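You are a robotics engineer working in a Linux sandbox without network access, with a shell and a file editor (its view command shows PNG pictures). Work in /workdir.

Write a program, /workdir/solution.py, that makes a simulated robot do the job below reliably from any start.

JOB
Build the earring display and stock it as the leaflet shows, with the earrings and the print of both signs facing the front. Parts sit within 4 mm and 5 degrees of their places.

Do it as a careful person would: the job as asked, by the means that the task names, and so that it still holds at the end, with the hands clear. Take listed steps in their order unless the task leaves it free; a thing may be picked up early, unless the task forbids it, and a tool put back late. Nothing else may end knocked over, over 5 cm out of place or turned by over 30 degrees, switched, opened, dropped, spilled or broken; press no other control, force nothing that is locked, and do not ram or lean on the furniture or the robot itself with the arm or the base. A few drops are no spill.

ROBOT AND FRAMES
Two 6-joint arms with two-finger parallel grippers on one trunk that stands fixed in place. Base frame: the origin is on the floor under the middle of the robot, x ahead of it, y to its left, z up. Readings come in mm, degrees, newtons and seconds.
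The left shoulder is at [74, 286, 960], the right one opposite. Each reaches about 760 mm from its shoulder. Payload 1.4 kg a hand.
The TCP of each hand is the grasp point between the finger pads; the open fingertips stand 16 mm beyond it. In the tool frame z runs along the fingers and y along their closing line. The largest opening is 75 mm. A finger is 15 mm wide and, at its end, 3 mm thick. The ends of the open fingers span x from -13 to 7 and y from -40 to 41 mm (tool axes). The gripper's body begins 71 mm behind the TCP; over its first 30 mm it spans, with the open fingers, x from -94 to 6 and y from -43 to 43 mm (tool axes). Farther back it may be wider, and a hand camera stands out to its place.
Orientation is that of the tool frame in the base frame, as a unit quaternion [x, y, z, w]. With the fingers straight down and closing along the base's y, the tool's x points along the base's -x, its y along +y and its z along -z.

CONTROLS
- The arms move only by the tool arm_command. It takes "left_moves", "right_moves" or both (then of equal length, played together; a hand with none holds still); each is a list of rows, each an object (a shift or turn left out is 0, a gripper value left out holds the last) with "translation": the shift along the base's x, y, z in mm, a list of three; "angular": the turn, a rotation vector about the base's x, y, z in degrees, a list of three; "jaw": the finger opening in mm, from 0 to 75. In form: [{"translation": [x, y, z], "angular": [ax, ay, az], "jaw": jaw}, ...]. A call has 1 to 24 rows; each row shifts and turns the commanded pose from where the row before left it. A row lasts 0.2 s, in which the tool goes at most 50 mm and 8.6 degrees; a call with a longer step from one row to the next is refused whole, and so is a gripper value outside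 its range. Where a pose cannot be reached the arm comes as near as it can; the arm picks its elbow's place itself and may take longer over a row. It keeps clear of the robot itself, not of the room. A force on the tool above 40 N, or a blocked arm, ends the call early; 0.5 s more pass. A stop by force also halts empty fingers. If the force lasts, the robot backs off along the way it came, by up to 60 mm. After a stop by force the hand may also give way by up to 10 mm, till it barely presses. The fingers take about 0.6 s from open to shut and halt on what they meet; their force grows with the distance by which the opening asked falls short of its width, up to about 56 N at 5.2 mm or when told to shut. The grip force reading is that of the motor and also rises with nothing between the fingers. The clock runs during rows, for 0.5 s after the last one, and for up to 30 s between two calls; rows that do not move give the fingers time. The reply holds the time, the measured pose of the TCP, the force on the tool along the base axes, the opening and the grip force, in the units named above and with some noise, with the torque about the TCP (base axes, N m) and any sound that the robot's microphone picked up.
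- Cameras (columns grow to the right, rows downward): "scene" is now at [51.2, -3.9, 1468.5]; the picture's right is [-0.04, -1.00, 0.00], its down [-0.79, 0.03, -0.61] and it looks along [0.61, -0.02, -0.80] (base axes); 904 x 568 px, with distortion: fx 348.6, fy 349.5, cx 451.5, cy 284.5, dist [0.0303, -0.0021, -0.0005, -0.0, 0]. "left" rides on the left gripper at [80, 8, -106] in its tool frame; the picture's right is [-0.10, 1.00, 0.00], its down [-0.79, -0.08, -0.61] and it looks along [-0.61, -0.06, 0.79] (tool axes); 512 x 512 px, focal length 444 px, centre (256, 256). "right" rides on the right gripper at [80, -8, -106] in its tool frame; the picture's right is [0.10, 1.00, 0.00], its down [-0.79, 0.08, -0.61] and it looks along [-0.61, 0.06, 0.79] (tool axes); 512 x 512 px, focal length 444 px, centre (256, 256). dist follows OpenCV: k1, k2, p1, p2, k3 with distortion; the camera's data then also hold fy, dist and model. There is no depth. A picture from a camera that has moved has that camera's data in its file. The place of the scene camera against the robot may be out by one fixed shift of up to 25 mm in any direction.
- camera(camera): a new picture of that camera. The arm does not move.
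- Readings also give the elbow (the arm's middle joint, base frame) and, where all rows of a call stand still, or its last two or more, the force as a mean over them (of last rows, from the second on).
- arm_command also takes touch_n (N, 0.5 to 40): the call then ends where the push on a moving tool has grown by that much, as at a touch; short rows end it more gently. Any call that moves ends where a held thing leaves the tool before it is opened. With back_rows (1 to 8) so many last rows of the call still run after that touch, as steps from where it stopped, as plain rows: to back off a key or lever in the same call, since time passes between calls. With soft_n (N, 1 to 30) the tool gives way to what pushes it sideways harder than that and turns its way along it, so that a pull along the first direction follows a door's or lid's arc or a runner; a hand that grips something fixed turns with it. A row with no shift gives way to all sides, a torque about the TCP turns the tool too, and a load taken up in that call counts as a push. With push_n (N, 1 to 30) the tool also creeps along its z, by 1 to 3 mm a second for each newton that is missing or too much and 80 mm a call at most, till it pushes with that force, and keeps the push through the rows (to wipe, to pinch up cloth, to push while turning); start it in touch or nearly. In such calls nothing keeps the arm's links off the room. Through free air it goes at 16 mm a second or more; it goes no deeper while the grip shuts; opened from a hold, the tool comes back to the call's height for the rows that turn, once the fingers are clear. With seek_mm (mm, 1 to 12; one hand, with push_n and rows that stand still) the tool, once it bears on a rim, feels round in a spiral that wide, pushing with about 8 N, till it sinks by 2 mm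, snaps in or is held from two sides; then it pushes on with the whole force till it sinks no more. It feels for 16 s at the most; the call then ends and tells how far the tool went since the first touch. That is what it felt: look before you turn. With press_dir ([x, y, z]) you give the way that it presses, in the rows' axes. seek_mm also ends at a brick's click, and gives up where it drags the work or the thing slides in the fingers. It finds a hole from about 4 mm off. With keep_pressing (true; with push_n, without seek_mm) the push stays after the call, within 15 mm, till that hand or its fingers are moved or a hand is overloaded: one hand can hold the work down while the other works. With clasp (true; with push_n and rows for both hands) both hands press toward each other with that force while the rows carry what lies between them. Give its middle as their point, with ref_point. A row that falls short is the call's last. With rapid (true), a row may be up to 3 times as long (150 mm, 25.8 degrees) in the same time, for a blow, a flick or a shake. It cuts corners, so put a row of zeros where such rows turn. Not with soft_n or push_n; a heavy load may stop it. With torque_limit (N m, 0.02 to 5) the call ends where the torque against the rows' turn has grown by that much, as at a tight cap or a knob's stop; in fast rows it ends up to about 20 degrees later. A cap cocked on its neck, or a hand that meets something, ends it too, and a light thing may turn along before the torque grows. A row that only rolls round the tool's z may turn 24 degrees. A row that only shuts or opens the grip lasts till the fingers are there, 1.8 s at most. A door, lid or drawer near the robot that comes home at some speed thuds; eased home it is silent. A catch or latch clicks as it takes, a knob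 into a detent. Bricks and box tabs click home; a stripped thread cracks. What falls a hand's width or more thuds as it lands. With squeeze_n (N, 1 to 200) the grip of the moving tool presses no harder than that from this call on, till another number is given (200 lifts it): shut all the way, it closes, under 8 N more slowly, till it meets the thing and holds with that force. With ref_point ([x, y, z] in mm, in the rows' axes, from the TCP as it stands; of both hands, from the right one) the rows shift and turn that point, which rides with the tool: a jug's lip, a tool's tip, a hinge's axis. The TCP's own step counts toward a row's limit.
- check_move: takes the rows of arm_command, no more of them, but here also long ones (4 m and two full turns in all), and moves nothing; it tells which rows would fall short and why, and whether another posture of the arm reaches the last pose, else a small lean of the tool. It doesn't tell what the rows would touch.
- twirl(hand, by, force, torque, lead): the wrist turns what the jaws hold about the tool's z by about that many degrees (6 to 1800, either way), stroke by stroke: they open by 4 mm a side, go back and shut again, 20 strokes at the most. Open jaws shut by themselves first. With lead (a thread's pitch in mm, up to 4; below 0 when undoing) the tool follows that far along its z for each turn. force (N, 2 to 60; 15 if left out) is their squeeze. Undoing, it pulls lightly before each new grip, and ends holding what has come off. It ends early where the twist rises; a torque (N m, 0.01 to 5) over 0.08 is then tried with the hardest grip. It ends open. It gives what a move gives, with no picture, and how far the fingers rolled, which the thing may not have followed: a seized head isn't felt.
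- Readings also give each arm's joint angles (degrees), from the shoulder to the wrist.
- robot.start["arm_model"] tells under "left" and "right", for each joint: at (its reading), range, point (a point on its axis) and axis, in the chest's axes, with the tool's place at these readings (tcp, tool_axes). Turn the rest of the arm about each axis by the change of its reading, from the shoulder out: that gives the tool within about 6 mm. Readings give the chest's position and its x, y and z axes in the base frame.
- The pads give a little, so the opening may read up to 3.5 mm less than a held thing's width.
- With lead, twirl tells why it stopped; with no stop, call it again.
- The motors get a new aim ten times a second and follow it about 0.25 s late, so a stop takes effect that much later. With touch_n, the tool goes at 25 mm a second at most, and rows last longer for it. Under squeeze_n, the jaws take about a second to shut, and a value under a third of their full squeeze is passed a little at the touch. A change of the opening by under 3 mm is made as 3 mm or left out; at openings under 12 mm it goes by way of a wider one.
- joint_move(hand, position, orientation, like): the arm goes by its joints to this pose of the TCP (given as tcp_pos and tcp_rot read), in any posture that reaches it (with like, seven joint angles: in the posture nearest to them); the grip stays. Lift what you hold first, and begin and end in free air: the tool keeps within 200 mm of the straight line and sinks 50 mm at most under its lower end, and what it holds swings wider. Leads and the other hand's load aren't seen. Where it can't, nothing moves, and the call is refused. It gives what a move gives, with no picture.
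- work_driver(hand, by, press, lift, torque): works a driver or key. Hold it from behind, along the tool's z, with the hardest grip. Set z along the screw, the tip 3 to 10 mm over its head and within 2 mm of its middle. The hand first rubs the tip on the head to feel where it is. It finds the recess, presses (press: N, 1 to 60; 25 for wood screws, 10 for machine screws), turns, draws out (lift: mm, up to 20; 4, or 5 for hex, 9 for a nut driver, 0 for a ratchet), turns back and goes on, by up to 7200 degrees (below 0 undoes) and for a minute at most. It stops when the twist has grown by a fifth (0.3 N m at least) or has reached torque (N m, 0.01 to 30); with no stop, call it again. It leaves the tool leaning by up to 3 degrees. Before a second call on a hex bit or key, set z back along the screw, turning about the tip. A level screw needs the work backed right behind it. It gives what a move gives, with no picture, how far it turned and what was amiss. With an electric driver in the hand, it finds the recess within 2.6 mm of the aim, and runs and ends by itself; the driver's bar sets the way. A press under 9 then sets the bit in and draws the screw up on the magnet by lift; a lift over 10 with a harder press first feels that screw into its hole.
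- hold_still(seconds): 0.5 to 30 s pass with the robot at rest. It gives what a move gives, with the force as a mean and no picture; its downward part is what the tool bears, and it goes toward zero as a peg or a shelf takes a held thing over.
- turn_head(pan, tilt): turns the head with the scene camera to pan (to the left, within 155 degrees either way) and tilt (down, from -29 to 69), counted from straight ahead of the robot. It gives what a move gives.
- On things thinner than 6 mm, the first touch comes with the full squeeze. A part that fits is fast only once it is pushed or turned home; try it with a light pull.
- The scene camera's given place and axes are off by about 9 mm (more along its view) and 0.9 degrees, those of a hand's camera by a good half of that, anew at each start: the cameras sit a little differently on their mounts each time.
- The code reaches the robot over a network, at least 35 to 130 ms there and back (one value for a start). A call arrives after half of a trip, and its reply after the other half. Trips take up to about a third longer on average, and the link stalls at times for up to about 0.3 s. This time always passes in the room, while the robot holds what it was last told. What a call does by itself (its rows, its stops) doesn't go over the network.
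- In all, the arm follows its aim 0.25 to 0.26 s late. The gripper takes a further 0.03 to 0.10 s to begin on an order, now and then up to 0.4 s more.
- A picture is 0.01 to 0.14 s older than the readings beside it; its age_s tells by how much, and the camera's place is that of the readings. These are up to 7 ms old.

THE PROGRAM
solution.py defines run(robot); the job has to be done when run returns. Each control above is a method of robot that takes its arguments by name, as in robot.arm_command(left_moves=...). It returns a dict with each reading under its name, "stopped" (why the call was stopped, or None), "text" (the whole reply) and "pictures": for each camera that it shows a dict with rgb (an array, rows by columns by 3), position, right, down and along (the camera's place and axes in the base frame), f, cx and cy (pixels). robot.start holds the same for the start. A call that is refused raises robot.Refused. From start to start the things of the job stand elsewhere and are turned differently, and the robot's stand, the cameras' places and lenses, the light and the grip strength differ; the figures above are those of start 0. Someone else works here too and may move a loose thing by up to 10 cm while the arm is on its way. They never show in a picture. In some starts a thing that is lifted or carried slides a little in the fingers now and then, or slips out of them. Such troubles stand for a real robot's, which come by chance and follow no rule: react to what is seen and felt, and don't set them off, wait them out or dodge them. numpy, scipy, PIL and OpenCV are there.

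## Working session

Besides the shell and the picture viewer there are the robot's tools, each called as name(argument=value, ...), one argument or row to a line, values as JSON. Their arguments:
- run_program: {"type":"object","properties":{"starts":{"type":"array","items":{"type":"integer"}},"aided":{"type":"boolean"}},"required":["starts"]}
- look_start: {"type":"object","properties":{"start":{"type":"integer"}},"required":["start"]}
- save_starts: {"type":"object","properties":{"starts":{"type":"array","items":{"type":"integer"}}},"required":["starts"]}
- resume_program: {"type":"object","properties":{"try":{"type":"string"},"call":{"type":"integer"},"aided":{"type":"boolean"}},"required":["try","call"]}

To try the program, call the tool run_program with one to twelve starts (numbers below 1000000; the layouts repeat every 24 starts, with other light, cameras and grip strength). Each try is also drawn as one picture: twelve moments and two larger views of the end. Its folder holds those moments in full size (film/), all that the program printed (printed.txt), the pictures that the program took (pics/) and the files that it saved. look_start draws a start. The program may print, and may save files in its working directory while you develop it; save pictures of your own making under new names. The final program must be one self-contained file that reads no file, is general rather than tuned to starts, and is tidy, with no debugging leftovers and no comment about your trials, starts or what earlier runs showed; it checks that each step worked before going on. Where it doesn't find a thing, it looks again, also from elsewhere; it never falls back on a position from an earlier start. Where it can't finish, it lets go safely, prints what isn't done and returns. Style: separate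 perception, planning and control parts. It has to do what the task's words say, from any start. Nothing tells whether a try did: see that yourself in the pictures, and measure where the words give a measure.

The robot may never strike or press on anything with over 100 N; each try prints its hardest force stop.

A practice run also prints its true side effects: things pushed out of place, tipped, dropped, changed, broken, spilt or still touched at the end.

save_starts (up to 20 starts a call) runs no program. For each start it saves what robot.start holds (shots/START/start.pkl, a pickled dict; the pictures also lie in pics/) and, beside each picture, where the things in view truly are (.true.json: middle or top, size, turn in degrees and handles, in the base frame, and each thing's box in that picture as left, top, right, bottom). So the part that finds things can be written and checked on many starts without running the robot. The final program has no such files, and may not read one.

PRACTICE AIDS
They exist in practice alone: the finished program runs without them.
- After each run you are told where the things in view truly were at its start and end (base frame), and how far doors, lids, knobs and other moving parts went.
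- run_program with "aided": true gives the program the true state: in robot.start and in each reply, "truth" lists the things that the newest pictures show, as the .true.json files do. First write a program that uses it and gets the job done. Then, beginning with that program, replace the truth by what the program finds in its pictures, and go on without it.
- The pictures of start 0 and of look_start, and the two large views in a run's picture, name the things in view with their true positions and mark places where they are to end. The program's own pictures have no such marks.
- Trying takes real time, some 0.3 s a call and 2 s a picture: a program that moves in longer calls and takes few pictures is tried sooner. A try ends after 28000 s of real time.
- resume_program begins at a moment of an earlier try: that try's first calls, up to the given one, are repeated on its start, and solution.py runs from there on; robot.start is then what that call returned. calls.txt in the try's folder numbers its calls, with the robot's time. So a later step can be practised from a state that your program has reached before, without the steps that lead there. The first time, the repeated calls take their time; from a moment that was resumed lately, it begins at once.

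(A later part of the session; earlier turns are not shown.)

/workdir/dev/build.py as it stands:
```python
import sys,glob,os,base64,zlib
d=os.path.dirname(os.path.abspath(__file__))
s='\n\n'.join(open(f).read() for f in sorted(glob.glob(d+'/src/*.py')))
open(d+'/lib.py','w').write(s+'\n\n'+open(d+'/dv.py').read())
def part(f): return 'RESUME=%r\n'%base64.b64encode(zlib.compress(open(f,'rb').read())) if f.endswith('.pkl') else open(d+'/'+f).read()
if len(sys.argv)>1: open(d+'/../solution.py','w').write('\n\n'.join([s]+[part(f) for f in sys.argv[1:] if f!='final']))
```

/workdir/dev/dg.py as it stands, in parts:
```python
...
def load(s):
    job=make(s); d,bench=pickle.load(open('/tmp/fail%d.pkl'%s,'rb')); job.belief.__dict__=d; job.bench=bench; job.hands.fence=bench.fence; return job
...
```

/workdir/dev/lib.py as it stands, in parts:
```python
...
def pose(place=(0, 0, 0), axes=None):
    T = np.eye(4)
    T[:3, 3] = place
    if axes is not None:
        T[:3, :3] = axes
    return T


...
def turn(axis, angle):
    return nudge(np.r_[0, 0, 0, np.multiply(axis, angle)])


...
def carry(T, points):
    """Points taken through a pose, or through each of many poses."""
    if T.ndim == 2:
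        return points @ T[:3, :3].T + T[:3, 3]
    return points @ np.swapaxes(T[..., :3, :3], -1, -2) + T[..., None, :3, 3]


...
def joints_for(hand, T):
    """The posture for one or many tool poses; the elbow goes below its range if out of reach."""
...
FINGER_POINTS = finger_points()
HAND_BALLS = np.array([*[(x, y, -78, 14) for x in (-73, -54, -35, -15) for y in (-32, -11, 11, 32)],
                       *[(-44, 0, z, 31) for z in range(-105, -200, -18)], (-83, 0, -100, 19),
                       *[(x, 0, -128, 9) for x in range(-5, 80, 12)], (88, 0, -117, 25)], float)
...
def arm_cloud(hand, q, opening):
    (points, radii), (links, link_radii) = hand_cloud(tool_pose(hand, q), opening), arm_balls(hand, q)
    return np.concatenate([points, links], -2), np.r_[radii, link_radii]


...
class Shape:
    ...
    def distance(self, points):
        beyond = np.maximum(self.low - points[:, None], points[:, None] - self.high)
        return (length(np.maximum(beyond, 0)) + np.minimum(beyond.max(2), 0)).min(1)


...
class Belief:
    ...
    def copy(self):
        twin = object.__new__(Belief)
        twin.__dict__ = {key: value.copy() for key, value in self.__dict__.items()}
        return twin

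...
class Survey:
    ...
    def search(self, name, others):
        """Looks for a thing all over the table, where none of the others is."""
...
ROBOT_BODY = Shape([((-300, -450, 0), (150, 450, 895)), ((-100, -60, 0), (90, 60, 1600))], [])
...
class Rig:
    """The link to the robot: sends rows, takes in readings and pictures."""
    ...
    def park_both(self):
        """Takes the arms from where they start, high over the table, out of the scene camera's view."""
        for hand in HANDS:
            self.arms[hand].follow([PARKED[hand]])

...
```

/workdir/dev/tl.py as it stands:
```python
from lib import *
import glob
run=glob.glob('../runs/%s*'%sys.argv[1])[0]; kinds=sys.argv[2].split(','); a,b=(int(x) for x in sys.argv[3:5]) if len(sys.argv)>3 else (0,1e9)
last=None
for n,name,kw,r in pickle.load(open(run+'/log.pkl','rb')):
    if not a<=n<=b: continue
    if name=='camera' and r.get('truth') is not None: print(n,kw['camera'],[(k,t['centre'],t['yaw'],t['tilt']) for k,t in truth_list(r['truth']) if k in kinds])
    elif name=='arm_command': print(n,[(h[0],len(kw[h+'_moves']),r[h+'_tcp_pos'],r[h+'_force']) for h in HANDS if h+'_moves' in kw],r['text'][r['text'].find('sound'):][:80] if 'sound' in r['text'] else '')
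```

View /workdir/runs/022_start13/film.png

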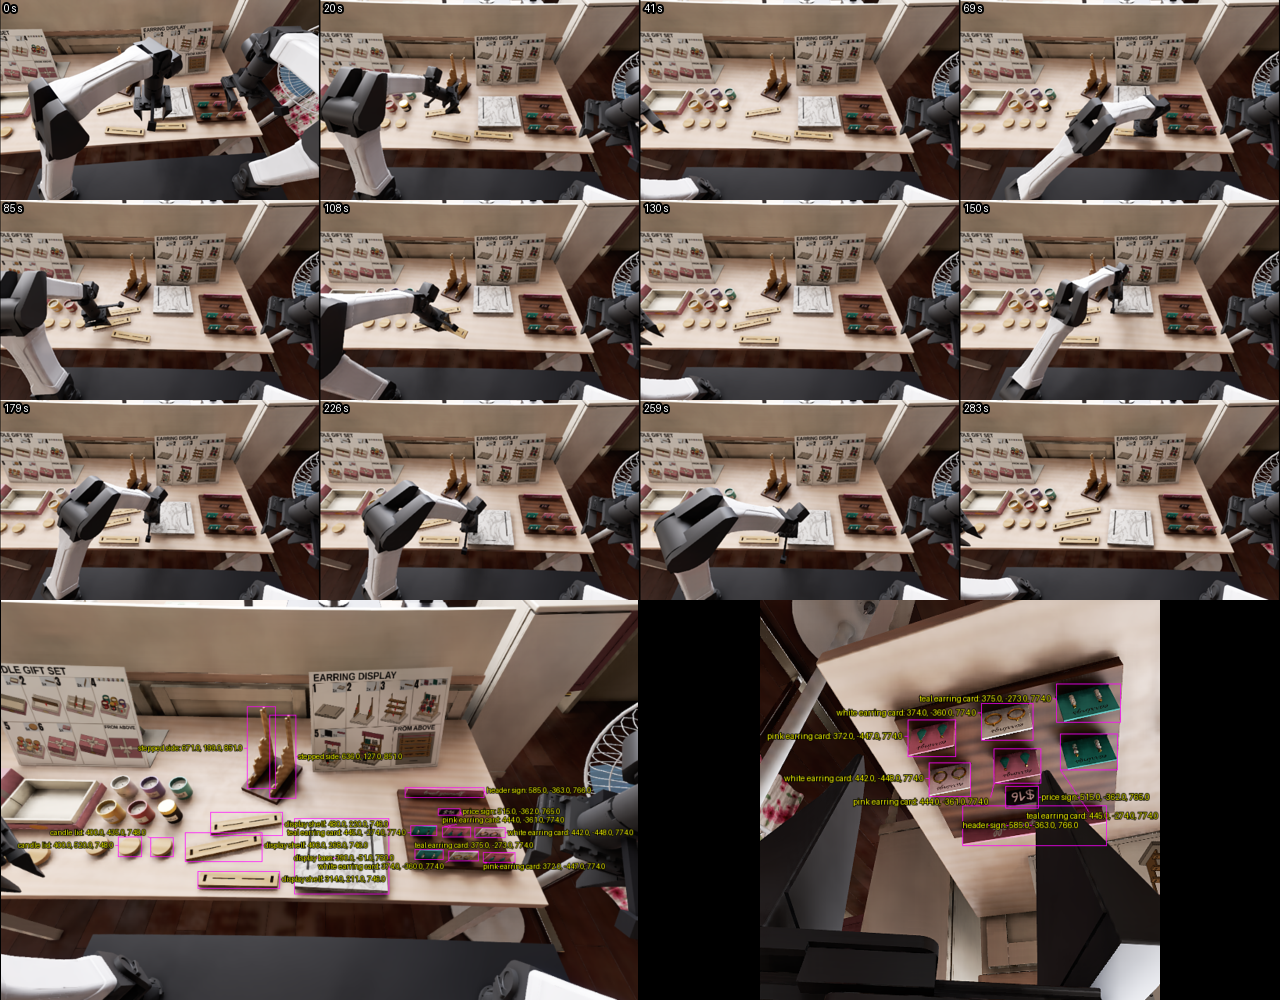

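```bash
cd /workdir/runs/022_start13; python3 -c "
import cv2,numpy as np
ims=[cv2.resize(cv2.imread('fit%04d.jpg'%n),(512,512)) for n in (84,88,100,106,120,127,133,159)]
cv2.imwrite('/tmp/s.png',np.vstack([np.hstack(ims[:4]),np.hstack(ims[4:])]))"; cd /workdir/dev; python3 tl.py 022 base 84 160 | cut -c1-170
```

```text
84 left [('base', [573.0, -68.0, 750.0], -89.0, 0)]
85 [('l', 1, [531.7, 22.9, 774.8], [-5.8, 4.4, 0.9])] 
86 [('l', 13, [514.5, 23.0, 777.3], [1.9, 0.9, -3.6])] 
87 [('l', 1, [517.0, 23.8, 777.3], [3.3, -1.8, -1.2])] 
88 left [('base', [563.0, -67.0, 750.0], -89.0, 0)]
89 [('l', 17, [487.0, 23.7, 776.6], [5.3, -3.1, -4.6])] 
90 [('l', 1, [488.0, 24.8, 775.7], [2.6, -2.5, 0.4])] 
91 left [('base', [536.0, -65.0, 750.0], -89.0, 0)]
92 [('l', 17, [457.5, 26.6, 775.6], [-3.8, 1.7, -0.9])] 
93 [('l', 1, [458.0, 27.4, 775.5], [3.2, -1.2, 0.4])] 
94 left [('base', [508.0, -63.0, 750.0], -89.0, 0)]
95 [('l', 17, [424.6, 30.1, 775.3], [-5.3, 2.7, -0.8])] 
96 [('l', 1, [424.3, 29.5, 774.9], [0.4, -1.8, 0.7])] 
97 left [('base', [478.0, -61.0, 750.0], -89.0, 0)]
98 [('l', 17, [393.0, 31.0, 775.6], [-2.5, -0.4, -3.7])] 
99 [('l', 1, [393.2, 30.9, 775.4], [2.6, -2.6, -1.3])] 
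100 left [('base', [448.0, -59.0, 750.0], -90.0, 0)]
101 [('l', 17, [363.9, 34.7, 775.3], [-4.3, 2.0, -0.2])] 
102 [('l', 1, [364.1, 34.8, 775.6], [2.9, -2.2, 0.2])] 
103 left [('base', [418.0, -56.0, 750.0], -90.0, 0)]
104 [('l', 16, [340.5, 38.2, 776.1], [1.5, -1.7, -2.9])] 
105 [('l', 1, [341.5, 38.9, 775.9], [1.8, -2.7, 0.4])] 
106 left [('base', [396.0, -51.0, 750.0], -91.0, 0)]
107 [('l', 1, [341.7, 40.2, 775.6], [0.8, -1.6, -0.5])] 
108 [('l', 6, [332.2, 40.4, 807.5], [3.6, -3.1, -2.6])] 
109 [('l', 19, [217.5, 489.6, 1002.0], [0.4, -1.1, -2.2])] 
111 scene [('base', [396.0, -51.0, 750.0], -91.0, 0)]
112 [('l', 1, [217.2, 490.3, 1002.5], [0.8, -0.8, -1.2])] 
113 [('l', 19, [349.4, 36.9, 814.8], [0.8, 0.3, 1.3])] 
114 left [('base', [396.0, -51.0, 750.0], -91.0, 0)]
115 [('l', 4, [355.4, 39.3, 795.8], [1.2, -0.9, 2.2])] 
116 left [('base', [396.0, -51.0, 750.0], -91.0, 0)]
117 [('l', 2, [355.3, 40.0, 785.8], [-0.7, 0.3, 1.2])] 
118 [('l', 1, [353.6, 38.0, 785.2], [-0.6, 0.0, 0.8])] 
119 [('l', 5, [351.6, 39.1, 771.3], [-1.5, 1.3, 0.6])] 
120 left [('base', [396.0, -51.0, 750.0], -91.0, 0)]
121 [('l', 1, [351.8, 37.2, 771.4], [-0.8, 1.6, 2.4])] 
122 [('l', 11, [341.7, 37.8, 773.3], [3.0, -0.6, -0.2])] 
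123 [('l', 1, [344.2, 40.0, 772.7], [-2.1, 1.7, -0.3])] 
124 left [('base', [390.0, -50.0, 750.0], -91.0, 0)]
125 [('l', 12, [337.1, 35.1, 771.6], [12.7, -1.8, 0.7])] 
126 [('l', 1, [337.6, 35.6, 770.7], [4.8, 2.0, 5.1])] 
127 left [('base', [390.0, -50.0, 750.0], -91.0, 0)]
128 [('l', 12, [336.8, 35.8, 769.5], [5.7, 0.7, 7.9])] 
129 [('l', 1, [337.8, 36.1, 767.8], [2.1, 2.7, 12.7])] 
130 left [('base', [390.0, -50.0, 750.0], -91.0, 0)]
131 [('l', 11, [334.7, 39.2, 764.9], [4.1, -3.6, 18.8])] 
132 [('l', 2, [334.6, 39.0, 760.0], [-0.4, 5.4, 25.0])] 
133 left [('base', [390.0, -50.0, 750.0], -91.0, 0)]
134 [('l', 11, [344.2, 41.0, 768.5], [-0.2, 1.4, 4.7])] 
135 [('l', 1, [345.2, 41.5, 769.9], [0.4, 0.3, 0.2])] 
136 [('l', 6, [332.7, 45.0, 792.7], [1.5, -1.2, -2.2])] 
137 [('l', 9, [323.3, 53.7, 816.4], [-1.0, 0.3, -1.1])] 
138 [('l', 18, [209.8, 498.2, 990.5], [2.7, 0.0, 0.5])] 
140 scene [('base', [390.0, -50.0, 750.0], -91.0, 0)]
141 [('l', 1, [209.3, 498.1, 990.3], [1.4, 1.0, 0.6])] 
142 [('l', 19, [311.8, 40.9, 804.6], [1.1, -0.1, 2.3])] 
143 left [('base', [390.0, -50.0, 750.0], -91.0, 0)]
144 [('l', 3, [319.3, 43.5, 789.2], [0.8, -0.6, 0.7])] 
145 left [('base', [390.0, -50.0, 750.0], -91.0, 0)]
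146 [('l', 4, [338.0, 41.6, 785.7], [-4.6, 3.3, 1.7])] 
147 [('l', 1, [339.3, 39.0, 785.8], [-1.6, 3.4, 1.5])] 
148 [('l', 4, [341.2, 37.7, 776.2], [0.5, 0.2, 2.2])] 
149 left [('base', [390.0, -50.0, 750.0], -91.0, 0)]
150 [('l', 1, [341.4, 38.0, 775.8], [0.2, 0.7, 4.0])] 
151 [('l', 9, [337.6, 36.8, 774.3], [3.6, 0.3, 4.8])] 
152 [('l', 1, [340.0, 36.6, 773.3], [-3.4, 2.6, 9.1])] 
153 left [('base', [390.0, -50.0, 750.0], -91.0, 0)]
154 [('l', 11, [338.0, 36.1, 772.1], [1.6, 0.0, 15.3])] 
155 [('l', 1, [340.9, 36.0, 769.3], [-4.1, 2.8, 17.4])] 
156 left [('base', [390.0, -50.0, 750.0], -91.0, 0)]
157 [('l', 11, [336.2, 36.9, 766.9], [0.6, 3.1, 24.6])] 
158 [('l', 2, [341.8, 35.7, 762.3], [-5.0, 9.2, 28.6])] 
159 left [('base', [390.0, -51.0, 750.0], -91.0, 0)]
160 [('l', 9, [345.8, 37.0, 770.4], [-0.8, 1.0, 8.1])] 
```

View /tmp/s.png

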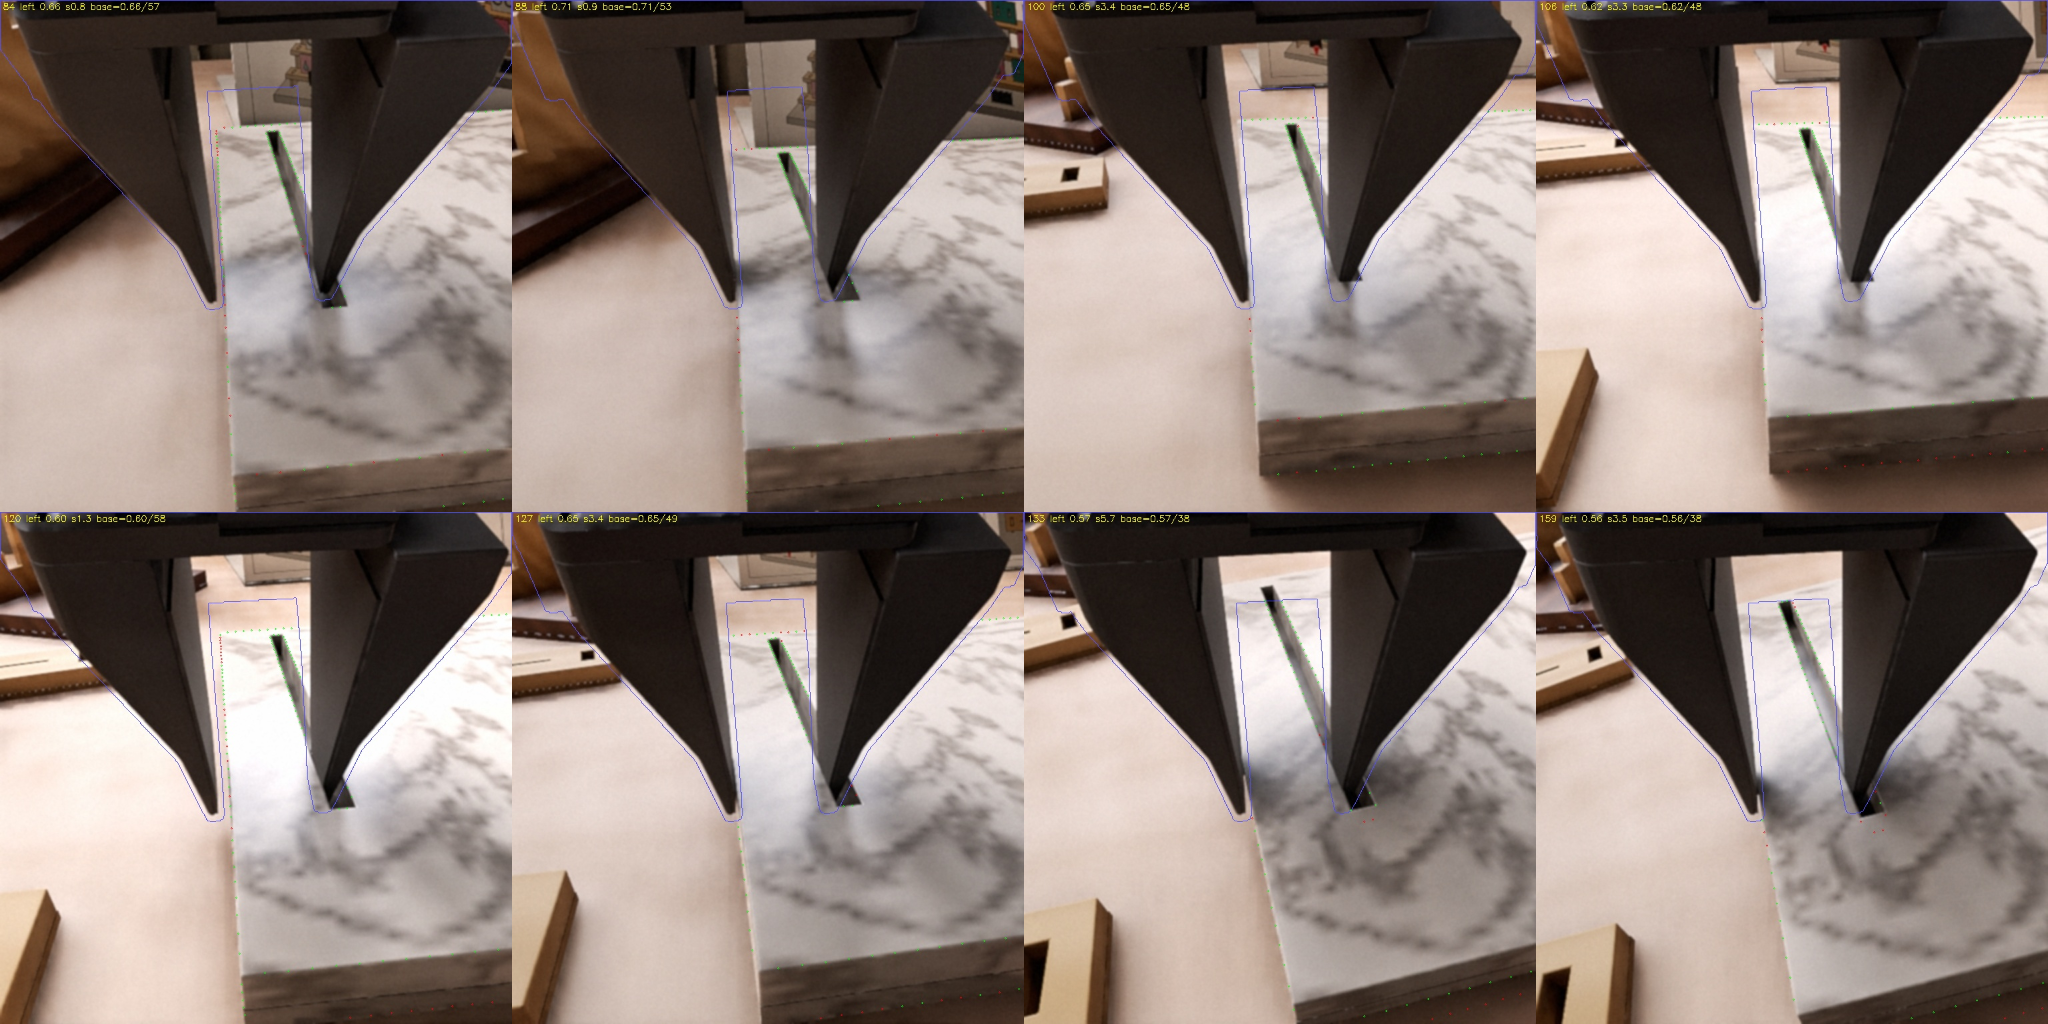

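```bash
cd /workdir/dev; cat > /tmp/q.py <<'E'
import sys; sys.path.insert(0,'/workdir/dev')
from lib import *
L=pickle.load(open('/workdir/runs/022_start13/log.pkl','rb'))
for n,name,kw,r in L:
    if n in (101,104,122,125,128,131,157):
        rows=kw['left_moves']; print(n,np.sum([x.get('translation',[0]*3) for x in rows],0),np.sum([x.get('angular',[0]*3) for x in rows],0), r['left_joint angles'],r['left_elbow'],r['left_torque'])
        if n in(104,131): print(r['text'][:900])
E
python3 /tmp/q.py; cat /tmp/dry2.txt
```

```text
101 [-23.09   3.82   3.82] [ 0.61 -0.49  0.48] [40.6, 33.6, 0.0, 110.7, 17.0, 98.1, 38.8] [186.0, 192.1, 1179.9] [-0.02, -0.13, -0.03]
104 [-22.67   5.48   3.08] [ 0.83 -1.08  1.21] [42.6, 29.6, 0.0, 117.7, 13.0, 98.8, 40.4] [171.1, 198.1, 1189.8] [0.02, 0.08, -0.12]
time: 188.9
left_tcp_pos: [340.5, 38.2, 776.1]
left_tcp_rot: [0.006, 0.982, -0.057, 0.178]
left_force: [1.5, -1.7, -2.9]
left_torque: [0.02, 0.08, -0.12]
left_opening: 26.6
left_gripper_force: 49.6
left_joint angles: [42.6, 29.6, 0.0, 117.7, 13.0, 98.8, 40.4]
left_elbow: [171.1, 198.1, 1189.8]
right_tcp_pos: [237.7, -374.0, 1015.9]
right_tcp_rot: [0.213, 0.972, -0.021, 0.102]
right_force: [0.5, 0.7, 0.2]
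right_torque: [0.01, 0.0, 0.0]
right_opening: 74.9
right_gripper_force: 0.1
right_joint angles: [-22.9, -18.0, 0.0, 110.6, 75.4, 90.2, 1.8]
right_elbow: [3.0, -275.8, 1211.0]
left joints allow a turn about the tool's z of: [170.0, -70.0]
chest position: [-0.0, 0.1, 959.9]
chest axes: [[1.0, 0.0, -0.0001], [0.0, 1.0, 0.0], [0.0001, 0.0, 1.0]]
head pan, tilt: [0.1, 53.9]
122 [-22.68   0.15  11.15] [-1.7  -0.78  0.13] [43.7, 29.4, 0.0, 119.3, 10.1, 101.5, 41.1] [167.9, 197.1, 1190.1] [0.18, -0.02, -0.17]
125 [-14.68   1.62   3.64] [0.56 3.08 0.34] [43.1, 30.6, 0.0, 117.2, 13.0, 98.2, 39.2] [173.1, 194.8, 1186.9] [0.02, 0.19, 0.96]
128 [-13.86   7.2    3.77] [0.82 0.41 2.96] [43.0, 31.9, 0.0, 115.1, 15.6, 97.6, 37.5] [176.9, 190.9, 1184.0] [0.02, -0.13, 1.16]
131 [-9.4   8.02  5.22] [-0.41 -1.4   5.  ] [42.2, 35.2, 0.0, 109.9, 22.1, 95.2, 33.4] [188.0, 184.1, 1176.2] [0.12, -0.3, 0.95]
time: 229.7
left_tcp_pos: [334.7, 39.2, 764.9]
left_tcp_rot: [0.071, 0.99, -0.032, 0.115]
left_force: [4.1, -3.6, 18.8]
left_torque: [0.12, -0.3, 0.95]
left_opening: 28.4
left_gripper_force: 50.1
left_joint angles: [42.2, 35.2, 0.0, 109.9, 22.1, 95.2, 33.4]
left_elbow: [188.0, 184.1, 1176.2]
left hand out of reach, approached as far as the arm can: row 2 (row 2: the arm would meet the robot's body; short by 4.0 mm and 1.0 degrees)
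right_tcp_pos: [237.6, -374.0, 1016.0]
right_tcp_rot: [0.213, 0.971, -0.021, 0.103]
right_force: [-0.1, -0.6, 0.0]
right_torque: [0.01, -0.04, 0.02]
right_opening: 74.9
right_gripper_force: 0.1
right_joint angles: [-22.9, -18.0, 0.0, 110.6, 75.5, 90.2, 1.9]
right_elbow: [3.0, -275.8, 1211.0]
left joints allow a turn about the tool's z of: [110.0, 0.0]
chest position: [-0.2, 0.0, 959.9]
chest axes: [[1.0, 0.0, 0.0001], [0.0, 1.0, 0.0001], [-0.0001, -0.0001, 1.0]
157 [-15.81   4.36   3.7 ] [-2.75 -3.94  2.37] [45.5, 33.6, 0.0, 112.7, 18.4, 102.9, 35.2] [176.0, 182.0, 1179.9] [-0.39, 0.04, 0.92]
12 [400  80 267] PARK RIMl22 RIMl32 si:l3 si:l3 sh:l4 sh:l4 sh:l4 ca:r4 ca:r5 ca:r4 Dca:r1 STAGE ca:r2 ca:l2 ca:r3 ca:r3 pr:r2 he:r6 PUSHr9 Fca:l3 Fca:l3 Fca:l2 Fca:l1 Fca:l1 Fca:l1 t66
13 [370 -55 -90] PARK PARK RIMl18 si:l2 si:l2 sh:l4 sh:l4 sh:l5 ca:r3 ca:r3 ca:r3 ca:r3 ca:r2 Dca:r1 ca:r2 pr:r2 he:r5 PUSHr7 Fca:r3 Fca:r3 Fca:r1 Fca:r1 Fca:r1 Fca:r2 t70
14 [385 -10 -90] PARK RIMl30 si:l2 si:l2 sh:l4 sh:l4 sh:l4 ca:r3 ca:r4 ca:r2 ca:r3 ca:r2 Dca:r1 ca:r2 pr:r2 he:r6 PUSHr18 Fca:l3 Fca:r3 Fca:r2 Fca:r1 Fca:l1 Fca:l2 t63
15 [385 -25 -96] PARK PARK RIMl23 si:l2 si:l2 sh:l4 sh:l4 sh:l5 ca:r3 ca:r3 ca:r2 ca:r3 ca:r2 Dca:r1 ca:r2 pr:r2 he:r5 PUSHr11 Fca:l3 Fca:r3 Fca:r2 Fca:r1 Fca:l1 Fca:l2 t59
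```

View /workdir/runs/022_start13/raw0140_scene.png

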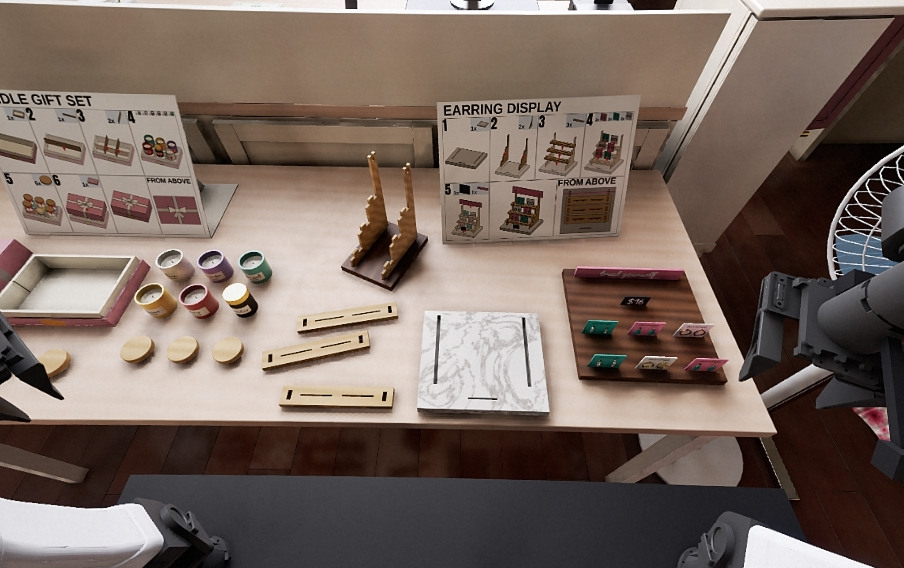

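```bash
cd /workdir/dev; cat > /tmp/q.py <<'E'
import sys,glob,pickle
for f in sorted(glob.glob('/workdir/runs/*/log.pkl')):
    L=pickle.load(open(f,'rb'))
    for e in L:
        try: n,name,kw,r=e
        except Exception: continue
        for l in r.get('text','').split('\n'):
            if 'reach' in l or 'short' in l: print(f.split('/')[-2],n,l[:230])
print(r.keys())
E
python3 /tmp/q.py | cut -c1-260 | tail -30
cat > k4.py <<'E'
import pickle
def run(robot):
    rig=Rig(robot); rig.park_both(); out=[]
    def rows(hand,Ts):
        c=rig.arms[hand].command; R=[]
        for T in Ts:
            R.append({'translation':(T[:3,3]-c[:3,3]).tolist(),'angular':Rotation.from_matrix(T[:3,:3]@c[:3,:3].T).as_rotvec(degrees=True).tolist()}); c=T
        return R
    for hand,y,z,tilt,yaw in [('left',40,z,t,0) for z in (760,800,850,900,940) for t in (0,20,40)]+[('left',y,775,20,0) for y in (-60,150,300,420,520)]+[('left',100,775,10,w) for w in (-90,-60,-30,30,60)]+[('right',-y,775,20,0) for y in (40,300)]+[('left',0,z,0,0) for z in (1000,1100,1200)]:
        A=(turn(Z,yaw)@turn(Y,180-tilt))[:3,:3]
        Ts=[pose((420,y,max(z,900)),A),pose((420,y,z),A)]+[pose((x,y,z),A) for x in range(400,90,-15)]
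        try: r=robot.check_move(**{hand+'_moves':rows(hand,Ts)})
        except robot.Refused as e: print('refused',e); continue
        t=r['text']; out.append((hand,Ts,t)); print(hand,y,z,tilt,yaw,t[:200].replace('\n',' '))
    pickle.dump(out,open('body.pkl','wb'))
E
python3 build.py k4.py
```

```text
022_start13 125 left hand out of reach, approached as far as the arm can: row 7 (row 7: the arm would meet the robot's body; short by 5.0 mm and 0.0 degrees)
022_start13 128 left hand out of reach, approached as far as the arm can: row 1 (row 1: the arm would meet the robot's body; short by 9.0 mm and 2.0 degrees)
022_start13 131 left hand out of reach, approached as far as the arm can: row 2 (row 2: the arm would meet the robot's body; short by 4.0 mm and 1.0 degrees)
022_start13 151 left hand out of reach, approached as far as the arm can: row 2 (row 2: the arm would meet the robot's body; short by 10.0 mm and 2.0 degrees)
022_start13 154 left hand out of reach, approached as far as the arm can: row 1 (row 1: the arm would meet the robot's body; short by 7.0 mm and 2.0 degrees)
022_start13 157 left hand out of reach, approached as far as the arm can: row 1 (row 1: the arm would meet the robot's body; short by 12.0 mm and 2.0 degrees)
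022_start13 160 left hand out of reach, approached as far as the arm can: row 3 (row 3: the arm would meet the robot's body; short by 13.0 mm and 3.0 degrees)
dict_keys(['stopped', 'text', 'taken', 'truth', 'pictures'])
```

run_program(
  starts=[13],
  aided=true,
)

```text
start 13: the program ran to its end; ended at 8 s after 32 calls; force stops 0; side effects: none; picture: runs/023_start13/film.png
truly, at the start (base frame, mm): display base middle [489.0, -98.0, 750.0], turned -89.0 degrees; stepped side middle [671.0, 199.0, 851.0], turned -116.0 degrees; stepped side middle [636.0, 127.0, 851.0], turned -116.0 degrees; display shelf middle [332.0, 155.0, 746.0], turned -98.0 degrees; display shelf middle [480.0, 220.0, 746.0], turned -78.0 degrees; display shelf middle [344.0, -65.0, 746.0], turned -93.0 degrees; pink earring card middle [444.0, -361.0, 774.0], turned -91.0 degrees; teal earring card middle [375.0, -273.0, 774.0], turned -91.0 degrees; white earring card middle [442.0, -448.0, 774.0], turned -91.0 degrees; pink earring card middle [372.0, -447.0, 774.0], turned -91.0 degrees; teal earring card middle [445.0, -274.0, 774.0], turned -91.0 degrees; white earring card middle [374.0, -360.0, 774.0], turned -91.0 degrees; header sign middle [585.0, -363.0, 766.0], turned -91.0 degrees; price sign middle [515.0, -362.0, 765.0], turned -91.0 degrees; card rest middle [480.0, -362.0, 749.0], turned -91.0 degrees
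truly, at the end (base frame, mm): display base middle [489.0, -98.0, 750.0], turned -89.0 degrees; stepped side middle [671.0, 199.0, 851.0], turned -116.0 degrees; stepped side middle [636.0, 127.0, 851.0], turned -116.0 degrees; display shelf middle [332.0, 155.0, 746.0], turned -98.0 degrees; display shelf middle [480.0, 220.0, 746.0], turned -78.0 degrees; display shelf middle [344.0, -65.0, 746.0], turned -93.0 degrees; pink earring card middle [444.0, -361.0, 774.0], turned -91.0 degrees; teal earring card middle [375.0, -273.0, 774.0], turned -91.0 degrees; white earring card middle [442.0, -448.0, 774.0], turned -91.0 degrees; pink earring card middle [372.0, -447.0, 774.0], turned -91.0 degrees; teal earring card middle [445.0, -274.0, 774.0], turned -91.0 degrees; white earring card middle [374.0, -360.0, 774.0], turned -91.0 degrees; header sign middle [585.0, -363.0, 766.0], turned -91.0 degrees; price sign middle [515.0, -362.0, 765.0], turned -91.0 degrees; candle lid middle [400.0, 435.0, 748.0], turned -90.0 degrees; candle lid middle [400.0, 520.0, 748.0], turned -90.0 degrees
obot's body; short by 7.0 mm and 0.0 degrees; no clear posture reaches the last 
left 420 775 20 0 left hand would fall short: row 10, 11, 12, 13, 14, 15, 16, 17, 18, 19, 20, 21, 22, 23 (row 10: the arm would meet the robot's body; short by 7.0 mm and 0.0 degrees; no clear posture reaches the last 
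left 520 775 20 0 every row is in reach
left 100 775 10 -90 left hand would fall short: row 15, 16, 17, 18, 19, 20, 21, 22, 23 (row 15: the arm would meet the robot's body; short by 8.0 mm and 0.0 degrees; no clear posture reaches the last pose from here)
left 100 775 10 -60 left hand would fall short: row 15, 16, 17, 18, 19, 20, 21, 22, 23 (row 15: the arm would meet the robot's body; short by 7.0 mm and 0.0 degrees; no clear posture reaches the last pose from here)
left 100 775 10 -30 left hand would fall short: row 16, 17, 18, 19, 20, 21, 22, 23 (row 16: the arm would meet the robot's body; short by 5.0 mm and 0.0 degrees; no clear posture reaches the last pose from here)
left 100 775 10 30 left hand would fall short: row 16, 17, 18, 19, 20, 21, 22, 23 (row 16: the arm would meet the robot's body; short by 5.0 mm and 0.0 degrees; no clear posture reaches the last pose from here)
left 100 775 10 60 left hand would fall short: row 15, 16, 17, 18, 19, 20, 21, 22, 23 (row 15: the arm would meet the robot's body; short by 6.0 mm and 0.0 degrees; no clear posture reaches the last pose from here)
right -40 775 20 0 right hand would fall short: row 10, 11, 12, 13, 14, 15, 16, 17, 18, 19, 20, 21, 22, 23 (row 10: the arm would meet the robot's body; short by 6.0 mm and 0.0 degrees; no clear posture reaches the last
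right -300 775 20 0 right hand would fall short: row 10, 11, 12, 13, 14, 15, 16, 17, 18, 19, 20, 21, 22, 23 (row 10: the arm would meet the robot's body; short by 7.0 mm and 0.0 degrees; no clear posture reaches the last
left 0 1000 0 0 left hand would fall short: row 1, 2, 3, 4, 5, 6, 7, 8, 9, 10 (row 1: joint 4 at its end (1 is at the shoulder); short by 104.0 mm and 11.0 degrees; another posture of the arm reaches the last pose)
left 0 1100 0 0 left hand would fall short: row 1, 2, 3, 4, 5, 6, 7, 8, 9, 10, 11, 12, 13, 14, 15, 16, 17, 18, 19, 20, 21, 22, 23 (row 1: joint 4 at its end (1 is at the shoulder); short by 278.0 mm and 27.0 degrees;
left 0 1200 0 0 left hand would fall short: row 1, 2, 3, 4, 5, 6, 7, 8, 9, 10, 11, 12, 13, 14, 15, 16, 17, 18, 19, 20, 21, 22, 23 (row 1: joint 4 at its end (1 is at the shoulder); short by 407.0 mm and 38.0 degrees;
```

```bash
cd /workdir/dev; cat > /tmp/q.py <<'E'
import sys,re; sys.path.insert(0,'/workdir/dev')
from lib import *
for hand,Ts,t in pickle.load(open('/workdir/runs/023_start13/body.pkl','rb')):
    m=re.search(r'\(row (\d+): ([^;]*); short by ([\d.]+)',t)
    if not m: print(hand,Ts[1][:3,3],t[:30]); continue
    T=Ts[int(m[1])-1].copy(); T[0,3]+=float(m[3])
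    P=carry(T,HAND_BALLS[:,:3]); k=(P[:,0]-HAND_BALLS[:,3]).argmin(); q=joints_for(hand,T); pts,rad=arm_cloud(hand,q,75)
    d=ROBOT_BODY.distance(pts[:-4])-rad[:-4]
    print(hand,T[:3,3],T[:3,2],m[2][-12:],'cam',P[-1].round(),'d %.0f ball %d'%(d.min(),d.argmin()-len(FINGER_POINTS)*2))
E
python3 /tmp/q.py; cat /tmp/dry2.txt | tail -n +5
```

```text
left [171.  40. 760.] [ 0.  0. -1.] robot's body cam [ 83.  40. 877.] d -43 ball 31
left [302.  40. 760.] [ 0.34  0.   -0.94] robot's body cam [179.  40. 840.] d 4 ball 31
left [320.  40. 760.] [ 0.64  0.   -0.77] robot's body cam [177.  40. 793.] d 2 ball 31
left [172.  40. 800.] [ 0.  0. -1.] robot's body cam [ 84.  40. 917.] d -31 ball 31
left [192.  40. 800.] [ 0.34  0.   -0.94] robot's body cam [ 69.  40. 880.] d -45 ball 31
left [321.  40. 800.] [ 0.64  0.   -0.77] robot's body cam [178.  40. 833.] d 3 ball 31
left [171.  40. 850.] [ 0.  0. -1.] robot's body cam [ 83.  40. 967.] d -32 ball 31
left [174.  40. 850.] [ 0.34  0.   -0.94] robot's body cam [ 51.  40. 930.] d -45 ball 31
left [179.  40. 850.] [ 0.64  0.   -0.77] robot's body cam [ 36.  40. 883.] d -45 ball 31
left [420.  40. 900.] every row is in reach
left [420.  40. 900.] every row is in reach
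left [420.  40. 900.] every row is in reach
left [430.  40. 940.] [ 0.  0. -1.] he shoulder) cam [ 342.   40. 1057.] d 164 ball 39
left [420.  40. 940.] every row is in reach
left [420.  40. 940.] every row is in reach
left [303. -60. 775.] [ 0.34  0.   -0.94] robot's body cam [180. -60. 855.] d 5 ball 31
left [303. 150. 775.] [ 0.34  0.   -0.94] robot's body cam [180. 150. 855.] d 5 ball 31
left [302. 300. 775.] [ 0.34  0.   -0.94] robot's body cam [179. 300. 855.] d 4 ball 31
left [302. 420. 775.] [ 0.34  0.   -0.94] robot's body cam [179. 420. 855.] d 4 ball 31
left [420. 520. 775.] every row is in reach
left [228. 100. 775.] [ 0.   -0.17 -0.98] robot's body cam [228. 207. 875.] d 13 ball -5
left [227. 100. 775.] [ 0.09 -0.15 -0.98] robot's body cam [174. 193. 875.] d -1 ball 31
left [210. 100. 775.] [ 0.15 -0.09 -0.98] robot's body cam [117. 153. 875.] d -45 ball 31
left [210. 100. 775.] [ 0.15  0.09 -0.98] robot's body cam [117.  47. 875.] d -45 ball 31
left [226. 100. 775.] [ 0.09  0.15 -0.98] robot's body cam [173.   7. 875.] d -2 ball 31
right [301. -40. 775.] [ 0.34  0.   -0.94] robot's body cam [178. -40. 855.] d 3 ball 31
right [ 302. -300.  775.] [ 0.34  0.   -0.94] robot's body cam [ 179. -300.  855.] d 4 ball 31
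left [ 524.    0. 1000.] [ 0.  0. -1.] he shoulder) cam [ 436.    0. 1117.] d 111 ball 39
left [ 698.    0. 1100.] [ 0.  0. -1.] he shoulder) cam [ 610.    0. 1217.] d -98 ball -157
left [ 827.    0. 1200.] [ 0.  0. -1.] he shoulder) cam [ 739.    0. 1317.] d 165 ball 39
16 [400  35 -90] PARK RIMl40 RIMl25 si:l2 si:l2 sh:l4 sh:l5 sh:l4 ca:r4 ca:r4 ca:r3 Dca:r1 STAGE ca:r2 ca:l3 ca:r3 ca:r3 pr:r2 he:r6 PUSHr15 Fca:l3 Fca:r3 Fca:r2 Fca:r1 Fca:l1 Fca:l2 t63
17 [430 -10 -96] PARK RIMl47 si:l5 si:l4 sh:l4 sh:l4 sh:l6 ca:r4 ca:r4 ca:r3 ca:r6 ca:r3 Dca:r1 ca:r3 pr:r2 he:r6 PUSHr13 Fca:l3 Fca:r3 Fca:r2 Fca:r1 Fca:l1 Fca:l2 t52
```

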